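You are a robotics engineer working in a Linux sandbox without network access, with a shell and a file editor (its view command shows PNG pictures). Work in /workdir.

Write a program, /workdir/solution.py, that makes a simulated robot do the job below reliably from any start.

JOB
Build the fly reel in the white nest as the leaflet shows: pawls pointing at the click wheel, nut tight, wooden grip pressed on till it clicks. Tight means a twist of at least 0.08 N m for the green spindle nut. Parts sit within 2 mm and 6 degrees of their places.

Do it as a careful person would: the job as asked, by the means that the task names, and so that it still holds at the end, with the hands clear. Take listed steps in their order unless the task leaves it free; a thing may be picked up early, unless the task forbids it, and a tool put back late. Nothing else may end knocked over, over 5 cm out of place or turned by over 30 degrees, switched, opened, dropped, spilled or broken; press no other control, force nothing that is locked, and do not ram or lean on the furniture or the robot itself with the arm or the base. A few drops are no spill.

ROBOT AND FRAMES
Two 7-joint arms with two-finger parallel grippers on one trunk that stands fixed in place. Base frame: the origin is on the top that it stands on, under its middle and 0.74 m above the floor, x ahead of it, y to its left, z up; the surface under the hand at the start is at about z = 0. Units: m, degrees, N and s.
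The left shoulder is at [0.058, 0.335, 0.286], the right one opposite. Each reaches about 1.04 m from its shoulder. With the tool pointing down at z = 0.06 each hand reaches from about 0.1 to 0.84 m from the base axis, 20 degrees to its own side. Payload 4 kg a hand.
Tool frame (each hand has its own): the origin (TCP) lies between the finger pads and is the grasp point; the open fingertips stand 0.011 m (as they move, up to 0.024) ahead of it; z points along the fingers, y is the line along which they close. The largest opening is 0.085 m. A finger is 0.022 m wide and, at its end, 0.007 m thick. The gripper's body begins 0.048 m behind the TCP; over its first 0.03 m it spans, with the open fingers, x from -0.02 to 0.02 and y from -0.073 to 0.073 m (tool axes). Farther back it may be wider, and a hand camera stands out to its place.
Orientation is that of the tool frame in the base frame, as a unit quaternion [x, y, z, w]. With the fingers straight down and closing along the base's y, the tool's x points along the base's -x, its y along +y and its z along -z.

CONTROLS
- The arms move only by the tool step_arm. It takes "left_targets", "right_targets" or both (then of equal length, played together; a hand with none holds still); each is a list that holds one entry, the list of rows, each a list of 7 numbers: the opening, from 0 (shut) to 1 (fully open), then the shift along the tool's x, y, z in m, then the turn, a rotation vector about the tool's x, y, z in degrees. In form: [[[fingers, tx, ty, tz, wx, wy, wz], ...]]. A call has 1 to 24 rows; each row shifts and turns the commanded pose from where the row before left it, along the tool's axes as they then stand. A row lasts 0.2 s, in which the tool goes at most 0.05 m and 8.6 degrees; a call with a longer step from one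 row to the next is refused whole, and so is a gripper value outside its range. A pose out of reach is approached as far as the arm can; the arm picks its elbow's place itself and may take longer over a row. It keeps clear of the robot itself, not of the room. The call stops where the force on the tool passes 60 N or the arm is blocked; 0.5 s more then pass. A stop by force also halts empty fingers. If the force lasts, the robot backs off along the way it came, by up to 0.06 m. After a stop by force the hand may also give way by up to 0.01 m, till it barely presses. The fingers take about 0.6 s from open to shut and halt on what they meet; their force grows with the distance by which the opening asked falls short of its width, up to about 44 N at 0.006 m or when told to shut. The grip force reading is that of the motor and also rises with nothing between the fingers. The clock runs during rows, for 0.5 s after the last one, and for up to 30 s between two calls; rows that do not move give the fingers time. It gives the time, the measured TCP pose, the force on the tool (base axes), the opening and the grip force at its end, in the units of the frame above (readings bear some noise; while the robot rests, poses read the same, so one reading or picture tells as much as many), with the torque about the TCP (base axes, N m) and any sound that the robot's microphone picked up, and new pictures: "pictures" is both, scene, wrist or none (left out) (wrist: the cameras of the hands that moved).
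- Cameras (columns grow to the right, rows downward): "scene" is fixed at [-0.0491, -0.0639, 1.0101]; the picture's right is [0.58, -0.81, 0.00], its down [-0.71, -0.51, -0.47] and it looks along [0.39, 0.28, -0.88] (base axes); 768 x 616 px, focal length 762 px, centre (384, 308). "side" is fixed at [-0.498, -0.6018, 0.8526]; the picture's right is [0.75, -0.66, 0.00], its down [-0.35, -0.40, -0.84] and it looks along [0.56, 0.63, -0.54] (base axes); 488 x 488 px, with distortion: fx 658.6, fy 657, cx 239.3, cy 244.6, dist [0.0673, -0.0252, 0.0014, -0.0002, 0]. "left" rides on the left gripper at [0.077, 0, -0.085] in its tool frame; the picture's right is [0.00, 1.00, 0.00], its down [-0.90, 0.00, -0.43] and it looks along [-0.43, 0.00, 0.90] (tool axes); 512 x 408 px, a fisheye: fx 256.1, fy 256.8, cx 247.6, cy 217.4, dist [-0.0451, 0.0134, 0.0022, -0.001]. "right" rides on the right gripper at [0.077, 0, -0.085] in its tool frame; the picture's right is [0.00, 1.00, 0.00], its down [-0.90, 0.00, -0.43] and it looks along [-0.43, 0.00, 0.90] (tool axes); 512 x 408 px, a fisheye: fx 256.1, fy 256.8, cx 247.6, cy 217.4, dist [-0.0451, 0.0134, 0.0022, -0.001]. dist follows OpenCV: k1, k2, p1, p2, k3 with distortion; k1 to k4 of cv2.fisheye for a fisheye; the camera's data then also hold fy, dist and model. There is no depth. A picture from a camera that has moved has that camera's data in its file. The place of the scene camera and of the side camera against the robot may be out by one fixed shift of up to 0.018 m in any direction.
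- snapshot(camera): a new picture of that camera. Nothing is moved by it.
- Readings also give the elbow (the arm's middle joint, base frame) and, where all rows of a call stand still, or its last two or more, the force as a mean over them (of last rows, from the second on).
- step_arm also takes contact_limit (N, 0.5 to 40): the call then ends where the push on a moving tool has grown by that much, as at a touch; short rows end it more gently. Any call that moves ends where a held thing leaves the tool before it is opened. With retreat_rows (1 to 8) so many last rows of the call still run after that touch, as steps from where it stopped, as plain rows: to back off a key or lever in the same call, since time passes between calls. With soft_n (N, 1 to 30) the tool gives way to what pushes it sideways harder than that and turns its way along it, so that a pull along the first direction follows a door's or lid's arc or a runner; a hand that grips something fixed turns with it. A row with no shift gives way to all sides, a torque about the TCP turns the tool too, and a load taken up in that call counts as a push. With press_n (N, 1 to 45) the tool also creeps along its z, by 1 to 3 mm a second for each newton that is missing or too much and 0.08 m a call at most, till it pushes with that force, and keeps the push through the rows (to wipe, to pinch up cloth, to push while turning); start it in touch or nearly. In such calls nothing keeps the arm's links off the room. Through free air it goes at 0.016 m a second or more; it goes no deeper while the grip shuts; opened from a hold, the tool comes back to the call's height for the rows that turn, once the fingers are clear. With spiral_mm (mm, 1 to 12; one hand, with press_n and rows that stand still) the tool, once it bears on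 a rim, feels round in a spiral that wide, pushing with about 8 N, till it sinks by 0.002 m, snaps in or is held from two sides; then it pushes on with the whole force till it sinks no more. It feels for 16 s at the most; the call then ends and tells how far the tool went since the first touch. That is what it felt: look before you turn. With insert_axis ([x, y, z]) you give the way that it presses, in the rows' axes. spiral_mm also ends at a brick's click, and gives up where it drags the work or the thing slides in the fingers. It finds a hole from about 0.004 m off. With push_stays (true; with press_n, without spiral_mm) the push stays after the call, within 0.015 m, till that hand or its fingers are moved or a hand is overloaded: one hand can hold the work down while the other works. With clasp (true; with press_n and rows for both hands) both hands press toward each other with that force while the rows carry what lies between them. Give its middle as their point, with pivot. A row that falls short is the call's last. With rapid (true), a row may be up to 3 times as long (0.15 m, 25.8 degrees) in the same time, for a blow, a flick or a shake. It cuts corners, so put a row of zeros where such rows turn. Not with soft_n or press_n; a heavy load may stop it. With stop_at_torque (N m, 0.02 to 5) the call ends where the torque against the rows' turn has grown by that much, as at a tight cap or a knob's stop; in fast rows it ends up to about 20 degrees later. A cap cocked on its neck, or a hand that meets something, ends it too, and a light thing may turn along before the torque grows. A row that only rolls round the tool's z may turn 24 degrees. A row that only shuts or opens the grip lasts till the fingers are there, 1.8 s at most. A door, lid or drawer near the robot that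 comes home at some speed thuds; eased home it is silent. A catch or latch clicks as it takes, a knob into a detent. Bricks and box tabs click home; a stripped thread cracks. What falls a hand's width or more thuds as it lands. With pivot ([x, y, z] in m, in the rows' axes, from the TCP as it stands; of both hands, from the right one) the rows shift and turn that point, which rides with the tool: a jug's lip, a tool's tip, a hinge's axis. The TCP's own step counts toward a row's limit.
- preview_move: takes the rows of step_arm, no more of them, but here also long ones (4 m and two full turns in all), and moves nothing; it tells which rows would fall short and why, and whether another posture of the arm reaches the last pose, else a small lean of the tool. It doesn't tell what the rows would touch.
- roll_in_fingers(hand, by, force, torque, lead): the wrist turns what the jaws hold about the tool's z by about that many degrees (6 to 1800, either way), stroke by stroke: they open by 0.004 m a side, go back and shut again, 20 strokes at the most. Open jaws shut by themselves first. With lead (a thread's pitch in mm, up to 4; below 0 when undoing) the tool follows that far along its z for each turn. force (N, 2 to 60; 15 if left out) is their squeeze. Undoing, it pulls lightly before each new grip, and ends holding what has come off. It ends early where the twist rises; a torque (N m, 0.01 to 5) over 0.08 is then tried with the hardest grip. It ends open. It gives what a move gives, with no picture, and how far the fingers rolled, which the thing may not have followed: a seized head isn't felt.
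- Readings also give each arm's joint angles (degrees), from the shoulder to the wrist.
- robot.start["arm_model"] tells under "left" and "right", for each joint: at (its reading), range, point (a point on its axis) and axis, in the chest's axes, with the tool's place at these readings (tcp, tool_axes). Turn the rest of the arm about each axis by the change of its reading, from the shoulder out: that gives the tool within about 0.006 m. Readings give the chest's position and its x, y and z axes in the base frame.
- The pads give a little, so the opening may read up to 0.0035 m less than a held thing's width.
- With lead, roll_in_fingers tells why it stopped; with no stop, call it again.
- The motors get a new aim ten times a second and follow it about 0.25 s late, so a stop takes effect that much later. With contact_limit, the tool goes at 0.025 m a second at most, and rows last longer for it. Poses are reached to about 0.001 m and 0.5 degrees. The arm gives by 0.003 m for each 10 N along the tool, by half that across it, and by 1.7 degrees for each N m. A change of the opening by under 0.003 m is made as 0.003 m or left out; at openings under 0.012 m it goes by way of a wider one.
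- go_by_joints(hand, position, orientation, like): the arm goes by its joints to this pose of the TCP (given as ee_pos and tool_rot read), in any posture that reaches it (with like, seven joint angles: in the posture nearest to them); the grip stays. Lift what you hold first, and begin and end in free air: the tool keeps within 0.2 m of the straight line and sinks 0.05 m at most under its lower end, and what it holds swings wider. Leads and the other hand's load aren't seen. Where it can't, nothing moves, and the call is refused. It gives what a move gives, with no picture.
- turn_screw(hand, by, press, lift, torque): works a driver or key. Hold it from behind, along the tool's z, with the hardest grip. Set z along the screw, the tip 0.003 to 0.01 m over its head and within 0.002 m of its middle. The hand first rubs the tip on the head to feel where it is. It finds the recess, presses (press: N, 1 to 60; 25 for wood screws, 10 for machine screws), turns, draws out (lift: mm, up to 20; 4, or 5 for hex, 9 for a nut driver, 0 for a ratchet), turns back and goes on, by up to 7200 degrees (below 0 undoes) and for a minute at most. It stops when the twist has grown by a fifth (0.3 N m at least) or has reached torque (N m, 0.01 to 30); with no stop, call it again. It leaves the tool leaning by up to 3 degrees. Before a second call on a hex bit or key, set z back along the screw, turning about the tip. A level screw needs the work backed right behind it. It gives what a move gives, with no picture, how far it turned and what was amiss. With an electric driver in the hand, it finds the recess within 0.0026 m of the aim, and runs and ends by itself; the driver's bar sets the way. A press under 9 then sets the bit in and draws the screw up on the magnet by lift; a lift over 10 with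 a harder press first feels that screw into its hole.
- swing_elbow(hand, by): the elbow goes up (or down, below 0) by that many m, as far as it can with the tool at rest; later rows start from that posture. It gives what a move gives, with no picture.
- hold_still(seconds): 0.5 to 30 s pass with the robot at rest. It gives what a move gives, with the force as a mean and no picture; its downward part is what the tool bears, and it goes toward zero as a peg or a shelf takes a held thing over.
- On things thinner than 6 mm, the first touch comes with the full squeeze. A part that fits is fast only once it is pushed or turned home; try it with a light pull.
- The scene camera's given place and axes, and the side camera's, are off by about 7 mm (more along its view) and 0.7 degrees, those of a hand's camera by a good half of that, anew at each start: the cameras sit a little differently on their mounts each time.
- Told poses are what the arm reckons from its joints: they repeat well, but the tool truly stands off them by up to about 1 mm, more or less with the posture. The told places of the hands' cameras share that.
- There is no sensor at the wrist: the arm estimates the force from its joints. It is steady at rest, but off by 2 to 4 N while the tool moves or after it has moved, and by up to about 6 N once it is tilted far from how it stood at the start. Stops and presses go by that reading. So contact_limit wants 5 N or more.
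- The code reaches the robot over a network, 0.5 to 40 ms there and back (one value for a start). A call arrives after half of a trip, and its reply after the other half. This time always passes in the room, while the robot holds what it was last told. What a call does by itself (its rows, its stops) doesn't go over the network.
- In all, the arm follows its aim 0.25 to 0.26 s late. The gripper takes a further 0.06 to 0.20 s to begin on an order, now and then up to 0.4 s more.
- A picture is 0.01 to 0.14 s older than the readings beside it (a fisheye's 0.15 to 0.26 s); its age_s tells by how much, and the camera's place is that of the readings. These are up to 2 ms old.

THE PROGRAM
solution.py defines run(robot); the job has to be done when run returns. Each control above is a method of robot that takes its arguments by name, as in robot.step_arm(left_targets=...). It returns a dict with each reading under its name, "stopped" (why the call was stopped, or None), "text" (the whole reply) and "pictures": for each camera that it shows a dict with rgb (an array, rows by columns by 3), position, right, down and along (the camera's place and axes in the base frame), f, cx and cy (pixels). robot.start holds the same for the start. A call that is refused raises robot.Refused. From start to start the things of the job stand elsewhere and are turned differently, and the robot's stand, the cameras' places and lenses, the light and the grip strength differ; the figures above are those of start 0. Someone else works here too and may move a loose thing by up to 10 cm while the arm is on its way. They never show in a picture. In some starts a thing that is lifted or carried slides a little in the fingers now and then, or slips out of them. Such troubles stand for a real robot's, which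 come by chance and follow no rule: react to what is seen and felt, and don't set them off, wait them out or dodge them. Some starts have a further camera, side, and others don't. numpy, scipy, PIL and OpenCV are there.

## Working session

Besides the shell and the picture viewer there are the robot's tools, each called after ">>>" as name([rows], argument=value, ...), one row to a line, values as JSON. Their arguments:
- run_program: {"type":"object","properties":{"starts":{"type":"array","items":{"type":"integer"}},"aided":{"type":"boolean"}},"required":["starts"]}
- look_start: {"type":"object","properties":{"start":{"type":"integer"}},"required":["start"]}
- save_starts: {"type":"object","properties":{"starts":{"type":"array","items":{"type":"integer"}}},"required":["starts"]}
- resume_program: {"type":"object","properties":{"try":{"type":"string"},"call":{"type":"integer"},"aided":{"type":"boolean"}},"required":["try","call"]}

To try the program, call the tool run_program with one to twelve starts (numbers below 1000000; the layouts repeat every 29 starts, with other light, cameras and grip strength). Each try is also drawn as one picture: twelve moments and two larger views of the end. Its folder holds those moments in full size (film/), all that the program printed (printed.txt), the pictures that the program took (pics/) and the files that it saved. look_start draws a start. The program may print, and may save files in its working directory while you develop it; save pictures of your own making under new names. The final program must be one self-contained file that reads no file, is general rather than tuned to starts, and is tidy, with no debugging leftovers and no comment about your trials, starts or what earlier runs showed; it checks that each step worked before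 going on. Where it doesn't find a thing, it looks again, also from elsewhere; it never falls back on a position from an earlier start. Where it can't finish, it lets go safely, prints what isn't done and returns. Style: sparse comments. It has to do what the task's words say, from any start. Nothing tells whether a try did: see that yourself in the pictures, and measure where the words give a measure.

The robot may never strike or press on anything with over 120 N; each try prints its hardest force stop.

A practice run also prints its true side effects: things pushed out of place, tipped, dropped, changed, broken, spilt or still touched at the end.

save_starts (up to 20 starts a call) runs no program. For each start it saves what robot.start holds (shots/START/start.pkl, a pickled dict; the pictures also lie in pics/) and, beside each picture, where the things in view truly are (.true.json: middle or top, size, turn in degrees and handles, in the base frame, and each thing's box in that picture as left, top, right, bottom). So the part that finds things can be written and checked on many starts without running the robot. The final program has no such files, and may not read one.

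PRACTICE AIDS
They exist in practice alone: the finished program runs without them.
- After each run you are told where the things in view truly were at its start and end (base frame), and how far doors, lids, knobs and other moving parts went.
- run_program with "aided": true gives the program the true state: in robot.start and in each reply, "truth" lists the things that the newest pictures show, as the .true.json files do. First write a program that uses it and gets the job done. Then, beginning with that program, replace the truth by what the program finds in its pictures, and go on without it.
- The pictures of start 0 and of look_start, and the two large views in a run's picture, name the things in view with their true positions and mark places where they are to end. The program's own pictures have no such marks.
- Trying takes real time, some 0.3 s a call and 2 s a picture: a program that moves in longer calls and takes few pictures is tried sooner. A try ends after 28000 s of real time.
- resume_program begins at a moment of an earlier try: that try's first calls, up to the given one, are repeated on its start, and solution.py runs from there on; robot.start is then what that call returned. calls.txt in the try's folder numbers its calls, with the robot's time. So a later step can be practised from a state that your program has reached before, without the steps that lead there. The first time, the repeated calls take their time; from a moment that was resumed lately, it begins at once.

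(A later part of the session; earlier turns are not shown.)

```bash
cd /workdir && ls && wc -l src/*.py && cat mk.sh && cat src/a_core.py
```

```text
cal1.py
camlib.py
devlib.py
dv.py
ed.py
exp.py
feas.py
geo1.py
kv.py
mk.sh
nests.json
nests.py
nutstat.py
pics
runs
shots
solution.py
spool_views.pkl
src
src_v1
src_v2
src_v3
src_v4
src_v5
src_v6
st.py
start0
sv.py
t.py
tl.py
v
x_drop.py
x_nut.py
x_pawl.py
z.py
  427 src/a_core.py
  296 src/b_parts.py
  308 src/c_cell.py
  607 src/d_job.py
   38 src/dev_exp.py
   74 src/dev_keep.py
   15 src/dev_survey.py
 1765 total
#!/bin/sh
# mk.sh | mk.sh final | mk.sh resume RUN STATE
cd /workdir
if [ "$1" = final ]; then cat src/a_core.py src/b_parts.py src/c_cell.py src/d_job.py | grep -v '# dev$' > solution.py
else cat src/a_core.py src/b_parts.py src/c_cell.py src/dev_keep.py src/d_job.py > solution.py; fi
if [ "$1" = resume ]; then python3 - "$2" "$3" <<'PY'
import sys,glob,pickle,base64,zlib
f=sorted(glob.glob(f'runs/{sys.argv[1]}*/states.pkl'))[-1]
label,n,b=pickle.load(open(f,'rb'))[int(sys.argv[2])]
open('solution.py','a').write(f'\nRESUME=({n},{base64.b64encode(zlib.compress(b))!r})\n')
print('resume',f.split('/')[1],'call',n,label)
PY
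fi
python3 -c "import solution" && wc -l solution.py
"""Builds the fly reel in the white nest, in the leaflet's order."""
import itertools
import math
from dataclasses import dataclass, field, replace

import cv2
import numpy as np
from scipy.optimize import least_squares
from scipy.spatial import cKDTree
from scipy.spatial.transform import Rotation

MM = 0.001
UP = np.array([0.0, 0.0, 1.0])

# Nest axes: x towards the frame's foot, y to the left. Sizes in m.
SCREWS = np.array([[60, 58, 6.4], [60, -58, 6.4], [-60, -58, 6.4], [-60, 58, 6.4]]) * MM
PEGS = np.array([[51.6, 10.6], [51.6, -10.6], [-16.6, 52.8], [-16.6, -52.8], [-57, 0]]) * MM
PLATE_TOP = 6 * MM
SEAT = np.array([-2.4 * MM, 0, PLATE_TOP])
TRAVEL_Z = 0.105
WRIST = 0.31  # behind the TCP
STIFFNESS = 2000.0  # of the arm along the tool, in N/m
SAG = 0.11 * MM  # how far the hand gives outwards for each N that it pushes down


class Trouble(Exception):
    """A step that cannot be finished."""


    """A part is not where or as it should be; the step starts over."""


def wrap(deg):
    return (deg + 180.0) % 360.0 - 180.0


def heading(v):
    return math.degrees(math.atan2(v[1], v[0]))


def toward(deg):
    return np.array([math.cos(math.radians(deg)), math.sin(math.radians(deg)), 0.0])


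def rot_z(deg):
    c, s, _ = toward(deg)
    return np.array([[c, -s, 0], [s, c, 0], [0, 0, 1.0]])


def rot_y(deg):
    c, s, _ = toward(deg)
    return np.array([[c, 0, s], [0, 1.0, 0], [-s, 0, c]])


def flat(v):
    return float(np.hypot(v[0], v[1]))


def at_height(p, z):
    return np.array([p[0], p[1], z])


@dataclass
class Pose:
    p: np.ndarray
    R: np.ndarray

    def __matmul__(self, other):
        if isinstance(other, Pose):
            return Pose(self.p + self.R @ other.p, self.R @ other.R)
        return np.asarray(other, float) @ self.R.T + self.p

    def inv(self):
        return Pose(-self.R.T @ self.p, self.R.T)

    def shifted(self, d):
        return Pose(self.p + d, self.R)

    @property
    def yaw(self):
        return heading(self.R[:, 0])


def placed(p, yaw=0.0):
    return Pose(np.array(p, float), rot_z(yaw))


def raised(pose, by):
    return pose.shifted(UP * by)


def hand_pose(p, az, lean=0.0):
    """Fingers down, the camera on the side az; a lean above 0 lowers the camera."""
    return Pose(np.array(p, float), rot_z(az) @ rot_y(lean) @ np.diag([1.0, -1.0, -1.0]))


def hand_angles(pose):
    az = heading(pose.R[:, 1]) + 90.0
    return az, math.degrees(math.atan2(-pose.R[2, 0], -pose.R[2, 2]))


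def nudged(pose, six):
    return pose @ Pose(np.asarray(six[:3]), Rotation.from_rotvec(six[3:]).as_matrix())


def tip_reach(width):
    """How far the fingertips stand ahead of the TCP."""
    return float(np.interp(width, [0, 0.017, 0.03, 0.051, 0.085], [0.0242, 0.0242, 0.0235, 0.0209, 0.0113]))


class View:
    """A picture of a hand's fisheye camera."""

    def __init__(self, picture, fix, gains):
        axes = np.array([picture['right'], picture['down'], picture['along']], float).T
        self.told = Pose(np.array(picture['position'], float), Rotation.from_matrix(axes).as_matrix())
        self.pose = nudged(self.told, fix)
        self.rgb = picture['rgb'].astype(np.float32) * np.float32(gains)
        self.f = np.array([picture['f'], picture.get('fy', picture['f'])])
        self.c = np.array([picture['cx'], picture['cy']])
        self.k = np.r_[np.asarray(picture['dist'], float)[3::-1], 1.0]

    def project(self, points, pose=None):
        pose = pose or self.pose
        q = (np.asarray(points, float) - pose.p) @ pose.R
        r = np.hypot(q[..., 0], q[..., 1]) + 1e-12
        t = np.arctan2(r, q[..., 2])
        return q[..., :2] * (t * np.polyval(self.k, t * t) / r)[..., None] * self.f + self.c

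    def sees(self, points, edge=6):
        uv = self.project(points)
        h, w = self.rgb.shape[:2]
        inside = (uv[..., 0] > edge) & (uv[..., 0] < w - edge) & (uv[..., 1] > edge) & (uv[..., 1] < h - edge)
        return inside & (np.linalg.norm((uv - self.c) / self.f, axis=-1) < 0.97)

    def sample(self, points, image=None):
        uv = self.project(points).astype(np.float32)
        image = self.rgb if image is None else image
        grid = uv.reshape(-1, uv.shape[-2], 2)
        out = cv2.remap(image, grid[..., 0], grid[..., 1], cv2.INTER_LINEAR, borderMode=cv2.BORDER_REPLICATE)
        return out.reshape(uv.shape[:-1] + image.shape[2:])


def plan_grid(centre, half, step):
    g = np.arange(-round(half / step), round(half / step) + 1) * step
    x, y = np.meshgrid(g, g)
    return np.stack([x, y, np.zeros_like(x)], -1) + centre


def disc(radius):
    return cv2.getStructuringElement(cv2.MORPH_ELLIPSE, (2 * radius + 1, 2 * radius + 1))


class Arm:
    def __init__(self, robot, side):
        self.robot, self.side = robot, side
        self.sign = 1.0 if side == 'left' else -1.0
        self.shoulder = np.array(robot.start['chest position']) + robot.start['arm_model'][side]['point'][1]
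        self.fix = np.zeros(6)
        self.gains = np.ones(3)
        self.mounts = []
        self.opening = 0.085
        self.parked = False
        self.nest = None
        self.heard = ''
        self.read(robot.start)
        self.aim, self.steady = self.pose, 0

    def read(self, reply):
        self.reply = reply
        self.pose = Pose(np.array(reply[self.side + '_ee_pos']),
                         Rotation.from_quat(reply[self.side + '_tool_rot']).as_matrix())
        self.width = reply[self.side + '_grip_width']
        self.force = np.array(reply[self.side + '_wrist_force'])
        self.joints = reply[self.side + '_joint angles']
        self.heard += str(reply.get('heard') or '')

    def slack(self, pose):
        """How far the wrist is from the nearest and the farthest that the elbow allows."""
        stretch = np.linalg.norm(pose @ [0, 0, -WRIST] - self.shoulder)
        return min(stretch - 0.243, 0.722 - stretch)

    def twist(self, pose):
        """The camera's side against the arm's direction; the wrist cannot go round through 180."""
        return wrap(hand_angles(pose)[0] - heading(pose.p - self.shoulder))

    def rows(self, poses, step=0.045, turn=8.0, start=None):
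        rows, last = [], start or self.aim
        for goal in poses:
            (az0, lean0), (az1, lean1) = hand_angles(last), hand_angles(goal)
            swing = wrap(az1 - az0)
            n = max(1, math.ceil(max(np.linalg.norm(goal.p - last.p) / step, math.hypot(swing, lean1 - lean0) / turn)))
            first = last
            for k in np.arange(1, n + 1) / n:
                pose = goal if k == 1 else hand_pose(first.p + k * (goal.p - first.p), az0 + k * swing,
                                                     lean0 + k * (lean1 - lean0))
                d = last.inv() @ pose
                rows.append([min(1.0, self.opening / 0.085), *d.p, *Rotation.from_matrix(d.R).as_rotvec(degrees=True)])
                last = pose
        return [[float(v) for v in row] for row in rows]

    def can_follow(self, poses):
        rows = self.rows(poses, step=0.15, turn=45.0)
        if len(rows) > 24:
            rows = self.rows(poses, step=0.5, turn=90.0)
        text = self.robot.preview_move(**{self.side + '_targets': [rows]})['text']
        if 'short' in text: print('   preview', len(rows), text[:260])  # dev
        return 'short' not in text

    def move(self, *poses, step=0.045, rest=0, look=False, loaded=False, **options):
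        """Goes through the poses; tells whether the hand got there."""
        rows = self.rows(poses, step) + [[min(1.0, self.opening / 0.085)] + [0.0] * 6] * max(rest, 2 * look)
        goal = poses[-1] if poses else self.aim
        self.parked = False
        for i in range(0, len(rows), 24):
            if look and i + 24 >= len(rows):
                options['pictures'] = 'wrist'
            self.read(self.robot.step_arm(**{self.side + '_targets': [rows[i:i + 24]]}, **options))
            short = self.reply['stopped'] or 'out of reach' in self.reply['text']
            if short:
                break
        miss = goal.inv() @ self.pose
        there = not short and np.linalg.norm(miss.p) < 0.007 and np.trace(miss.R) > 2.997
        if short and 'contact_limit' in options:
            self.aim, self.steady = Pose(at_height(goal.p, self.pose.p[2]), goal.R), min(self.steady, 2)
        elif not short and (loaded or 'contact_limit' in options):
            self.aim = goal
        elif there:
            # The commanded pose is only reckoned; the readings pull that reckoning into line.
            self.steady += 1
            share = max(1 / (self.steady + 1), 0.15) * (np.linalg.norm(self.force) < 4 or self.steady < 3)
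            self.aim = nudged(goal, share * np.r_[miss.p, Rotation.from_matrix(miss.R).as_rotvec()])
        else:
            print('   SHORT', goal.p * 1000, np.round(hand_angles(goal)), self.pose.p * 1000, np.round(hand_angles(self.pose)), self.force, self.joints, extras(self.reply))  # dev
            self.follow()
        return there

    def follow(self, reply=None):
        """Takes the measured pose as the commanded one, after a move that the robot led itself."""
        self.read(reply or self.reply)
        self.aim, self.steady = self.pose, 0

    def settle(self, goal):
        """Comes down on the goal in steps, making up for what the hand lags."""
        for height in (0.004, 0.002, 0.0, 0.0):
            self.move(raised(goal, height), step=0.003, rest=1)
            if not height and flat(self.pose.p - goal.p) < 0.0004:
                break
            self.aim = Pose(at_height(self.pose.p, self.aim.p[2]), self.aim.R)

    @property
    def wrist_over(self):
        return self.joints[5] < 0 or abs(self.joints[4]) > 120

    @property
    def cramped(self):
        return self.wrist_over or self.joints[1] < 5 or abs(self.joints[2]) > 70

    def unwind(self, pose):
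        """Goes by the joints to a pose in free air, with the elbow upright."""
        outward = heading(pose.p - self.shoulder)
        upright = [-self.sign * outward, 20, 0, 85, 0, 75, -self.sign * self.twist(pose)]
        stages = [(pose, upright)]
        if self.wrist_over:
            # The wrist comes back over only while the hand is nearly in line with the forearm.
            level = Pose(pose.p, rot_z(outward) @ rot_y(-45) @ rot_z(-outward) @ pose.R)
            stages[:0] = [(level, list(self.joints)), (level, upright)]
        for goal, like in stages:
            try:
                self.follow(self.robot.go_by_joints(hand=self.side, position=goal.p.tolist(), like=like,
                                                    orientation=Rotation.from_matrix(goal.R).as_quat().tolist()))
            except self.robot.Refused:
                print(f'The {self.side} arm keeps its posture.')
            print('   unwound', self.joints)  # dev

    def feel_round(self):
        """Lets the held part search for its hole with a light push."""
        self.follow(self.robot.step_arm(**{self.side + '_targets': [[[0.0] * 7] * 3]}, press_n=8, spiral_mm=3))
        print('   spiral', extras(self.reply), self.force)  # dev
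        for _ in range(3):
            if self.force[2] > 3:
                self.move(raised(self.aim, self.force[2] / STIFFNESS), rest=1)
                self.follow()

    def view(self):
        picture = (self.reply.get('pictures') or {}).get(self.side)
        if picture is None or self.reply['stopped']:
            self.move(rest=1)
            picture = self.robot.snapshot(camera=self.side)['pictures'][self.side]
        view = View(picture, self.fix, self.gains)
        view.truth = self.reply.get('truth')  # dev
        mount = view.told.inv() @ self.pose
        self.mounts.append(np.r_[mount.p, Rotation.from_matrix(mount.R).as_rotvec()])
        view.hand = nudged(view.told, np.median(self.mounts, axis=0))
        return view

    def look(self, *poses, **options):
        self.move(*poses, look=True, **options)
        return self.view()

    def jaws(self, opening, look=False):
        self.opening = opening
        self.move(rest=6, look=look)

    def spread(self, gap):
        """Sets the fingertips for pushing. Asked a little wider, the jaws stay put and do not readjust as a load splays them."""
        self.jaws(gap)
        self.opening = self.width + 0.0014 if gap else 0.0

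    def ease(self):
        """Takes back the part of the last push that the hand could not follow."""
        if self.pose.p[2] > self.aim.p[2] + MM:
            self.move(Pose(at_height(self.aim.p, self.pose.p[2]), self.aim.R))

    def press(self, top, enough):
        """Pushes straight down in steps, the fingertips towards the height top; gives how far above it they last bore."""
        start, idle, gap, seat = self.aim, self.force[2], self.width, top + tip_reach(self.width)
        inward = toward(heading(self.shoulder - start.p))
        push, gain, missing = 0.0, math.inf, self.pose.p[2] - seat
        while push < 50 and missing > -0.004 and self.aim.p[2] > seat - 0.04 and not enough(missing, gain, push):
            step = min(0.004, (54 - push) / STIFFNESS)
            lean = SAG * (push + 0.5 * step * STIFFNESS) * inward
            self.move(Pose(at_height(start.p + lean, self.aim.p[2] - step), start.R), rest=1, loaded=True)
            print('    push', round(self.force[2] - idle, 1), round((self.pose.p[2] - seat) * 1000, 1), (self.pose.p - start.p)[:2] * 1000, self.force[:2], round(self.width * 1000, 1), self.heard)  # dev
            if self.reply['stopped'] or self.width > gap + 0.0035:
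                break
            push, gain, missing = self.force[2] - idle, seat + missing - self.pose.p[2], self.pose.p[2] - seat
        self.move(Pose(at_height(start.p, self.pose.p[2]), start.R), step=0.008, loaded=True)
        return missing

    def turning(self, start, goal, fresh):
        """Poses that turn the hand on the spot to the goal's orientation, the way the wrist can go."""
        now = self.twist(start)
        if fresh:
            guess = -self.sign * self.joints[6] / 0.8
            now = guess + wrap(now - guess)
        (az0, lean0), (az1, lean1) = hand_angles(start), hand_angles(goal)
        drift = wrap(heading(goal.p - self.shoulder) - heading(start.p - self.shoulder))
        swing = self.twist(goal) + drift - now
        if abs(now + wrap(swing) - drift) < 190:
            swing = min(swing, wrap(swing), key=abs)
        n = max(1, math.ceil(abs(swing) / 90))
        return [hand_pose(start.p, az0 + swing * k / n, lean0 + (lean1 - lean0) * k / n) for k in range(1, n + 1)]


def screw_spots(view, points):
    """Where the picture shows the nest's dark screw heads near these points."""
    grey = view.rgb.mean(2)
    dark = (grey < 0.55 * cv2.morphologyEx(grey, cv2.MORPH_CLOSE, disc(11))).astype(np.uint8)
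    _, labels, stats, centres = cv2.connectedComponentsWithStats(dark)
    rows, columns = np.indices(grey.shape)
    found = {}
    for j, point in enumerate(points):
        scale = view.f[0] / np.linalg.norm(point - view.pose.p)
        if not view.sees(point, 12):
            continue
        off = np.linalg.norm(centres - view.project(point), axis=1)
        area = stats[:, 4] / (math.pi * (0.004 * scale) ** 2)
        off[(area < 0.3) | (area > 1.7)] = 1e9
        if off.min() > 0.02 * scale:
            continue
        core = (labels == off.argmin()).astype(np.uint8)
        patch = cv2.dilate(core, disc(2))
        around = grey[cv2.dilate(patch, disc(1)) > patch]
        if around.min() > 0.65 * np.median(around):
            light, low = 0.9 * np.median(around), 1.2 * np.percentile(grey[core > 0], 30)
            weight = np.clip((light - grey) / (light - low), 0, 1) * patch
            found[j] = np.array([(weight * columns).sum(), (weight * rows).sum()]) / weight.sum()
    return found


def find_nest(view):
    grid = plan_grid(at_height(view.pose.p, SCREWS[0, 2]), 0.42, 0.0015)
    grey = view.sample(grid).mean(2) * view.sees(grid)
    light = cv2.morphologyEx(grey, cv2.MORPH_CLOSE, disc(6))
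    dark = (grey < 0.62 * light) & (light > 0.7 * np.percentile(grey, 95))
    _, _, stats, centres = cv2.connectedComponentsWithStats(dark.astype(np.uint8))
    spots = [grid[0, 0] + np.r_[c * 0.0015, 0] for c, s in zip(centres, stats) if 8 < s[4] < 70 and max(s[2:4]) < 14]
    if len(spots) < 3:
        return None
    spots = np.array(spots)
    inner = plan_grid(UP * PLATE_TOP, 0.045, 0.005)
    best = (0, None)
    for a, b in itertools.permutations(spots, 2):
        if abs(flat(a - b) - 0.118) > 0.009:
            continue
        yaw = heading(a - b) - 90
        nest = placed(at_height((a + b) / 2 - 0.06 * toward(yaw), 0), yaw)
        hits = (np.linalg.norm((nest @ SCREWS)[:, None] - spots, axis=2).min(1) < 0.008).sum()
        face = view.sample(nest @ inner).mean(2)
        if hits < 3 or np.percentile(face, 20) < 0.8 * np.median(face):
            continue
        score = hits + np.median(face) / 100
        if score > best[0]:
            best = (score, nest)
    return best[1]


def peg_shade(views, nest):
    """How much darker the plate is where this pose of the nest has its pegs."""
    feet = np.c_[PEGS, np.full(len(PEGS), PLATE_TOP + 2 * MM)][:, None] + plan_grid(0, 0.002, 0.001).reshape(-1, 3)
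    shade = []
    for view in views:
        grey = view.rgb.mean(2)
        ratio = grey / (cv2.morphologyEx(grey, cv2.MORPH_CLOSE, disc(14)) + 1)
        shade.append(1 - view.sample(nest @ feet, ratio).mean(1))
    return np.median(shade, axis=0).mean()


def fit_mount(views, nest):
    """The camera's true seat on the hand and the nest's pose, from the screws in several pictures."""
    def misses(x, seen):
        screws = placed(at_height(x[6:8], 0), x[8]) @ SCREWS
        out = [v.project(screws[j], nudged(v.told, x[:6])) - uv for v, spots in seen for j, uv in spots.items()]
        return np.r_[np.ravel(out), x[:3] * 40, x[3:6] * 20]

    x = np.r_[np.zeros(6), nest.p[:2], nest.yaw]
    for _ in range(2):
        for view in views:
            view.pose = nudged(view.told, x[:6])
        seen = [(v, screw_spots(v, placed(at_height(x[6:8], 0), x[8]) @ SCREWS)) for v in views]
        if sum(len(spots) >= 3 for _, spots in seen) < 3:
            return None
        fit = least_squares(misses, x, args=(seen,), loss='soft_l1', f_scale=0.5, x_scale=[MM] * 8 + [0.1])
        x = fit.x
    return x[:6], placed(at_height(x[6:8], 0), x[8]), float(np.percentile(np.abs(fit.fun), 80))
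```

```bash
cd /workdir && cat src/b_parts.py
```

```text
def ring(radius, *heights, at=(0, 0), n=32):
    """Circles round an upright axis; sizes in mm."""
    circle = np.array([toward(360 * k / n) for k in range(n)]) * radius + [*at, 0]
    return np.vstack([circle + UP * z for z in heights]) * MM


def block(xs, ys, zs):
    return np.array(list(itertools.product(xs, ys, zs))) * MM


def twice(cloud):
    return [cloud, cloud * [-1, -1, 1]]


@dataclass(eq=False)
class Kind:
    """A part: convex pieces, each with the colour mix in which it stands out, and how it is held."""
    name: str
    pieces: list
    radius: float = 0.0
    top: float = 0.0
    tint: tuple = None
    width: float = 0.0
    hold_z: float = 0.0
    hold_x: float = 0.0
    hold_y: float = 0.0
    hold_back: float = 0.0  # along the fingers' width, away from x
    sides: tuple = tuple(range(0, 360, 15))
    turns: bool = False
    bulk: np.ndarray = None
    least: float = 0.3
    righting: tuple = None  # the hand's lean and shift, the turn, and the kind that this makes of it

    def __post_init__(self):
        self.points = np.vstack([cloud for cloud, _ in self.pieces])
        if self.bulk is None:
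            self.bulk = self.points[::3]
        self.extent = float(np.linalg.norm(self.bulk[:, :2], axis=1).max())


GREY = np.ones(3) / 120
GREEN = np.array([-0.5, 1, -0.5]) / 30
BRONZE = np.array([1, 0, -1]) / 55
BRASS = np.array([0.5, 0.5, -1]) / 35
RED = np.array([1, -2, 1]) / 55
BLUE = np.array([0.6, -1.6, 1]) / 30
BROWN = np.array([1, -1, 0]) / 25 - GREY / 2
STEEL = np.array([1, -0.4, 0]) / 50

# Part axes: z up through the hole, x towards the foot, tip, blade, pin or wide end.
FLOOR = 4 * MM
PAWL_PIN = np.array([0, -23.2, 0]) * MM
SPRING_POST = np.array([-22.3, -31.2, 0]) * MM
GRIP_PIN = np.array([38.2, 0, 0]) * MM
GRIP_LENGTH = 25 * MM
PIN_TIPS = [np.vstack([ring(r, z, at=at, n=12), ring(0.7, z + 1.1, at=at, n=12)]) for at, r, z in (
    (PAWL_PIN[:2] / MM, 1.85, 12), (SPRING_POST[:2] / MM, 1.85, 12), ((15.9, -28), 1.2, 10.4), ((15.9, -34.3), 1.2, 10.4))]
PAWL_TOP = np.vstack([ring(6, 8), block([10.3], [0], [8])])
GRIP_HALVES = [ring(6.15, 0, 13), np.vstack([ring(6.15, 13), ring(7.6, 22), ring(6, 24.3), ring(2, 25)])]
HALF_TURN = placed([0, 0, 0], 180)
LAID = Pose(np.array([-12.5, 0, 6.1]) * MM, rot_y(86))

WEIGHT = ring(5.2, 25.2, 30, at=-GRIP_PIN[:2] / MM)
PIN = ring(2, 31, 39, at=GRIP_PIN[:2] / MM, n=12)

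FRAME = Kind('frame', [(ring(50, 0, 10, n=72), GREEN), (ring(48.1, 9.8, n=72), -GREY), (ring(6.5, 4.1), STEEL),
                       (block([51, 62], [-5.5, 5.5], [0, 30]), GREEN)]
             + [(pin, STEEL) for tip in PIN_TIPS for pin in twice(tip)],
             0.05, 0.01, (-0.54, 0.27), width=0.008, hold_z=0.033, turns=True, least=0.25,
             bulk=np.vstack([ring(50, 10, n=60), ring(2, 20, 40, 60, n=4), block([52], [-5, 5], [30]),
                             block([66], range(-35, 36, 7), [20, 38])] + [p[::4] for t in PIN_TIPS for p in twice(t)]))
WHEEL = Kind('click wheel', [(ring(11.4, 0, 7), BRONZE), (ring(11.4, 7), BRONZE), (ring(4.15, 7), -BRONZE)],
             0.012, 0.007, (0.33, 0.41), width=0.023, hold_z=0.0018)
PAWL = Kind('pawl', [(np.vstack([PAWL_TOP, PAWL_TOP * [1, 1, 0]]), RED), (PAWL_TOP, RED), (ring(2.2, 8), -RED)],
            0.006, 0.008, (0.8, 0.08), width=0.012, hold_z=0.0045, hold_back=0.004, sides=(165, 180, 150, -25), turns=True)
SPRING = Kind('spring', [(ring(5.5, 0, 8), BLUE - GREY / 3), (ring(5.5, 8), BLUE), (ring(2.3, 8), -GREY),
                         (block([6, 42], [-0.8, 0.8], [0, 8]), BLUE - GREY / 3)],
              0.0055, 0.008, (-0.21, -0.38), width=0.011, hold_z=0.0045, sides=(0, 15, -15), turns=True,
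              bulk=np.vstack([ring(5.5, 8, n=10), block(range(6, 43, 6), [0], [8])]))
BEARING = Kind('bearing', [(ring(7.9, 8), GREY), (ring(4.1, 8), -GREY)],
               0.008, 0.008, (0.04, 0.05), width=0.016, hold_z=0.0018, least=0.5)
SPACER = Kind('spacer', [(ring(7, 0, 14), BRASS), (ring(7, 14), GREY), (ring(4.2, 14), -GREY)],
              0.007, 0.014, (0.12, 0.44), width=0.0136, hold_z=0.003, least=0.4)
SPOOL = Kind('spool', [(ring(49, 25.2, n=72), GREY), (ring(4.5, 35.2), -GREY), (WEIGHT, BRASS),
                       (ring(5, 25.2, 27.4, at=GRIP_PIN[:2] / MM), BRASS)]
             + [(ring(3.5, 25.5, at=26 * toward(a)[:2], n=12), BRONZE - GREY) for a in range(15, 360, 30)],
             0.049, 0.025, width=0.023, hold_z=0.027, turns=True, least=0.4,
             bulk=np.vstack([ring(49, 12, 25, n=48), ring(11, 34, n=8), WEIGHT[::4], PIN[::3]]))
NUT = Kind('nut', [(np.vstack([ring(10.8, 0, 12), ring(5, 14.3)]), GREEN - GREY / 3), (ring(10.8, 12), GREEN)],
           0.011, 0.012, (-0.56, 0.29), width=0.0215, hold_z=0.003)
GRIP = Kind('grip', [(half, BROWN) for half in GRIP_HALVES], 0.0077, 0.02, (0.33, 0.17), width=0.015, hold_z=0.012)
LYING_GRIP = Kind('grip', [(LAID @ half, BROWN) for half in GRIP_HALVES], 0.007, 0.008, GRIP.tint, width=0.015,
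                  hold_z=0.0012, hold_x=0.0095, sides=(180, 165, 195), turns=True, righting=(-55, 0.0, 86, GRIP))
SCREW = Kind('screw', [(ring(4, 0), -GREY)], 0.005)
RUSTY = Kind('rusty bearing', [(ring(11, 0, 11), BROWN), (ring(4, 11), -GREY)], 0.011, 0.011)


def on_its_side(kind, pieces, roll=0.0):
    """The kind as it may lie after a fall, x along its hole. Turned most of the way, it drops back on its foot."""
    laid = Pose(np.array([-kind.top / 2, 0, kind.width / 2]), rot_y(90) @ rot_z(roll))
    pieces = [(laid @ cloud, mix) for cloud, mix in pieces]
    across = np.vstack([cloud for cloud, _ in pieces])[:, 1]
    return Kind(kind.name, pieces, (kind.top + kind.width) / 4, 0.7 * kind.width, kind.tint, width=np.ptp(across),
                hold_y=(across.min() + across.max()) / 2, hold_z=-0.0015 if kind is SPRING else 0.0013, sides=(0,), turns=True,
                righting=(0, 0.012 - kind.top / 2, 60, kind))


LYING_WHEEL = on_its_side(WHEEL, WHEEL.pieces[:1])
LYING_PAWL = on_its_side(PAWL, PAWL.pieces[:1], 54.4)
LYING_SPRING = on_its_side(SPRING, SPRING.pieces[::3], 83.6)
LYING_BEARING = on_its_side(BEARING, [(ring(8, 0, 8), GREY)])
LYING_SPACER = replace(on_its_side(SPACER, SPACER.pieces[:1]), tint=(0.2, 0.72))
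LYING_NUT = on_its_side(NUT, NUT.pieces[:1])
UPTURNED_NUT = replace(NUT, pieces=[(ring(10.8, 2.3, 14.3), GREEN - GREY / 3), (ring(10.8, 14.3), GREEN), (ring(4, 14.3), -GREEN)],
                       hold_z=0.004, righting=(20, 0.005, 80, LYING_NUT))
FALLEN = [LYING_WHEEL, LYING_PAWL, LYING_SPRING, LYING_BEARING, LYING_SPACER, LYING_NUT, UPTURNED_NUT]
ALIKE_BOTH_WAYS = [SPOOL, LYING_WHEEL, LYING_BEARING, LYING_SPACER]
AS_LAID_OUT = {kind.name: kind for kind in (FRAME, WHEEL, PAWL, SPRING, BEARING, SPACER, SPOOL, NUT, LYING_GRIP)}


class Outline:
    """The edges that a part at this pose would have in a picture."""

    def __init__(self, kind, view, pose):
        points, normals, mixes = [], [], []
        for cloud, mix in kind.pieces:
            corners = view.project(pose @ cloud).astype(np.float32)
            loop = cv2.convexHull(corners, returnPoints=False)[:, 0]
            loop = np.r_[loop, loop[0]]
            sides = np.diff(corners[loop], axis=0)
            lengths = np.linalg.norm(sides, axis=1) + 1e-9
            ends = np.cumsum(lengths)
            stops = np.linspace(0, ends[-1], int(np.clip(ends[-1] / 1.5, 8, 120)), endpoint=False)
            i = np.searchsorted(ends, stops, side='right')
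            rest = ((ends[i] - stops) / lengths[i])[:, None]
            points.append(rest * cloud[loop[i]] + (1 - rest) * cloud[loop[i + 1]])
            normals.append(sides[i, ::-1] * [1, -1] / lengths[i, None])
            mixes.append(np.tile(mix, (len(stops), 1)))
        points = np.vstack(points)
        self.view, self.normals, self.mixes = view, np.vstack(normals), np.vstack(mixes)
        self.uv = view.project(pose @ points)
        self.seen = view.sees(pose @ points, 3)
        moves = [*np.eye(3), np.cross(UP, points) * math.radians(1)]
        self.slopes = np.stack([(view.project(pose @ (points + 1e-4 * d)) - self.uv) / 1e-4 for d in moves])

    def shade(self, uv):
        rgb = cv2.remap(self.view.rgb, uv.astype(np.float32), None, cv2.INTER_LINEAR, borderMode=cv2.BORDER_REPLICATE)
        return (rgb * self.mixes).sum(-1)

    def support(self, moves, gap=1.0):
        """For each move (x, y, z, turn), how well the picture bears out each edge point."""
        uv = self.uv + np.tensordot(moves, self.slopes, 1)
        return np.tanh(self.shade(uv - gap * self.normals) - self.shade(uv + gap * self.normals)) * self.seen


def fit(kind, views, pose, span=0.003, swing=0.0, backlit=False):
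    """The pose near the given one whose outline fits the pictures best, and its score (1 at most)."""
    def best_move(start, moves, gap):
        outlines = [Outline(kind, view, start) for view in views]
        support = np.hstack([outline.support(moves, gap) for outline in outlines])
        score = (np.maximum(support, -0.5 * support) if backlit else support).mean(1)
        move = moves[score.argmax()]
        return float(score.max()), start @ placed(move[:3], move[3])

    pixel = min(np.linalg.norm(view.pose.p - pose.p) / view.f[0] for view in views)
    step = min(1.5 * pixel, span)
    turn = min(12.0, math.degrees(2 * step / max(np.abs(cloud[:, :2]).max() for cloud, _ in kind.pieces)))
    shifts = plan_grid(0, span, step).reshape(-1, 3)
    moves = np.c_[shifts, np.zeros(len(shifts))]
    count = math.ceil(swing / turn) if kind.turns else 0
    score, pose = max((best_move(pose @ placed([0, 0, 0], k * turn), moves, 1.6) for k in range(-count, count + 1)),
                      key=lambda found: found[0])
    five = np.linspace(-1, 1, 5)
    moves = np.array(list(itertools.product(five * step, five * step, [0], five * turn if kind.turns else [0])))
    for scale in (1, 0.4, 0.15):
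        score, pose = best_move(pose, moves * scale, 1.0)
    return pose, score


def polish(kind, view, pose):
    """Sets a fitted outline on the picture's edges to a fraction of a pixel."""
    steps = np.linspace(-2.5, 2.5, 11)
    for _ in range(3):
        outline = Outline(kind, view, pose)
        shades = outline.shade(outline.uv + steps[:, None, None] * outline.normals)
        edges = np.maximum(shades[:-1] - shades[1:], 1e-6) ** 2
        offsets = (steps[1:] - 0.25) @ edges / edges.sum(0)
        trust = np.sqrt(np.minimum(edges.sum(0) / np.percentile(edges.sum(0), 60), 1))
        slopes = np.c_[(outline.slopes[[0, 1, 3]] * outline.normals).sum(-1).T, np.ones(len(trust))]
        x, y, turn, _ = least_squares(lambda move: trust * (slopes @ move - offsets), np.zeros(4),
                                      loss='soft_l1', f_scale=0.3, x_scale=[MM, MM, 1, 1]).x
        pose = pose @ placed([x, y, 0], turn)
    return pose


def tints(rgb):
    return -np.diff(np.log(rgb + 8), axis=-1)


def peaks(image, least, apart):
    tops = (image > least) & (image >= cv2.dilate(image, disc(apart)))
    centres = cv2.connectedComponentsWithStats(tops.astype(np.uint8))[3][1:]
    return sorted(np.round(centres[:, ::-1]).astype(int).tolist(), key=lambda at: -image[tuple(at)])


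def band(image, inner, outer):
    """The mean of the image over a ring round each pixel."""
    r = np.linalg.norm(plan_grid(0, math.ceil(outer), 1), axis=2)
    kernel = np.float32((r >= inner) & (r <= outer))
    return cv2.filter2D(np.float32(image), -1, kernel / kernel.sum())


def spot(kind, view, centre, half):
    """Places round the centre where the picture has this part's colour and size."""
    grid = plan_grid(at_height(centre, centre[2] + kind.top), half, MM)
    rgb = view.sample(grid)
    tint, r = tints(rgb), kind.radius / MM
    if kind is BEARING:
        grey = np.log(rgb.mean(2) + 8)
        face = band(grey, 5, 7)
        likeness = np.minimum(face - band(grey, 0, 2.5), 5 * (face - band(grey, 9, 11)) + 0.2)
        likeness *= 2 * (band(np.linalg.norm(tint - kind.tint, axis=2), 5, 7) < 0.13)
    elif kind is LYING_BEARING:
        grey = np.log(rgb.mean(2) + 8)
        likeness = 1.5 * (band(grey, 0, 4) - band(grey, 11, 14)) * (band(np.linalg.norm(tint - kind.tint, axis=2), 0, 4) < 0.13)
    elif kind is SPOOL:
        holes = tint.sum(2) > 0.42
        likeness = 4 * (band(holes, 24, 28) - band(holes, 30, 35) - band(holes, 14, 21))
    else:
        alike = np.linalg.norm(tint - kind.tint, axis=2) < 0.05 + 0.27 * np.linalg.norm(kind.tint)
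        likeness = band(alike, 0, r) - band(alike, r + 5, r + 8)
    return [grid[i, j] - UP * kind.top for i, j in peaks(likeness * view.sees(grid), 0.35, max(8, round(r)))[:12]]


def pin_side(view, pose):
    """The spool's pose, turned half round if x points to the counterweight, whose top is of one even shade."""
    face = plan_grid(0, 3.3 * MM, 0.6 * MM).reshape(-1, 3)
    faces = face[np.linalg.norm(face, axis=1) < 3.4 * MM] + plan_grid(UP * 0.03, 0.8 * MM, 0.8 * MM).reshape(-1, 1, 3)
    unevenness = []
    for side in (GRIP_PIN, -GRIP_PIN):
        rgb = view.sample(pose @ (faces + side))
        brass = (tints(rgb)[..., 1] > 0.25).mean(1) > 0.5
        unevenness.append(np.log(rgb[..., :2].mean(2) + 8).std(1)[brass].min(initial=0.03))
    return pose @ HALF_TURN if unevenness[0] < unevenness[1] else pose


@dataclass(eq=False)
class Part:
    kind: Kind
    pose: Pose
    score: float = 0.0
    failed: list = field(default_factory=list)  # hand poses that did not get it
    haunts: list = field(default_factory=list)  # sightings that a closer look did not bear out
    stops: list = field(default_factory=list)  # where it has been set down
    slides: int = 0
    slant: np.ndarray = 0.0  # of the line in which it was sighted, for each m of height


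def identify(kind, view, p, fallen=()):
    """Fits a part of this kind, turned any way, to a spot of the picture; fallen are other ways it may lie."""
    if kind is SPOOL:
        centred = fit(kind, [view], placed(p), 0.004, 15)[0]
        pose = max((centred @ placed([0, 0, 0], a) for a in range(0, 180, 30)),
                   key=lambda turned: Outline(kind, view, turned).support(np.zeros((1, 4))).mean())
        return Part(kind, *fit(kind, [view], pin_side(view, pose), 0.002))
    if kind is FRAME:
        rivals = [Part(kind, *fit(kind, [view], fit(kind, [view], placed(p), 0.012)[0], 0.002, 180))]
    else:
        rivals = [Part(kind, *fit(kind, [view], placed(p), 0.007, 180))]
    if kind in (FRAME, LYING_GRIP):
        rivals.append(Part(kind, *fit(kind, [view], rivals[0].pose @ HALF_TURN, 0.002, 10)))
    if kind is LYING_GRIP:
        away = at_height(p - view.pose.p, 0) / (view.pose.p[2] - p[2])
        rivals += [Part(rival, *fit(rival, [view], placed(p - lift * away), 0.006))
                   for rival, lift in ((GRIP, 0.005), (RUSTY, 0.0))]
    rivals += [Part(rival, *fit(rival, [view], placed(p), 0.007, 180)) for rival in fallen]
    return max(rivals, key=lambda rival: rival.score - 0.04 * (rival.kind in fallen))


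def perch(part, views):
    """The part's pose, raised along its line of sight to where the pictures agree; it may have landed on something."""
    def agreement(z):
        scores = sorted(fit(part.kind, [view], part.pose.shifted(z * part.slant), 0.0005)[1] for view in views)
        return np.mean(scores[-4:]) - 0.03 * (z > 0)

    return part.pose.shifted(max([0.0, *np.arange(0.003, 0.016, 0.0015)], key=agreement) * part.slant)


def overlap(a, b):
    """Whether a takes up b's place or stands in the line in which b was sighted."""
    higher = a.pose.p[2] + a.kind.top - b.pose.p[2] - b.kind.top
    return (flat(a.pose.p - b.pose.p) < a.kind.radius + b.kind.radius - 0.003
            or flat(a.pose.p - b.pose.p - higher * b.slant) < a.kind.radius
            or np.linalg.norm((a.pose @ a.kind.bulk - b.pose.p)[:, :2], axis=1).min() < b.kind.radius - 0.001)
```

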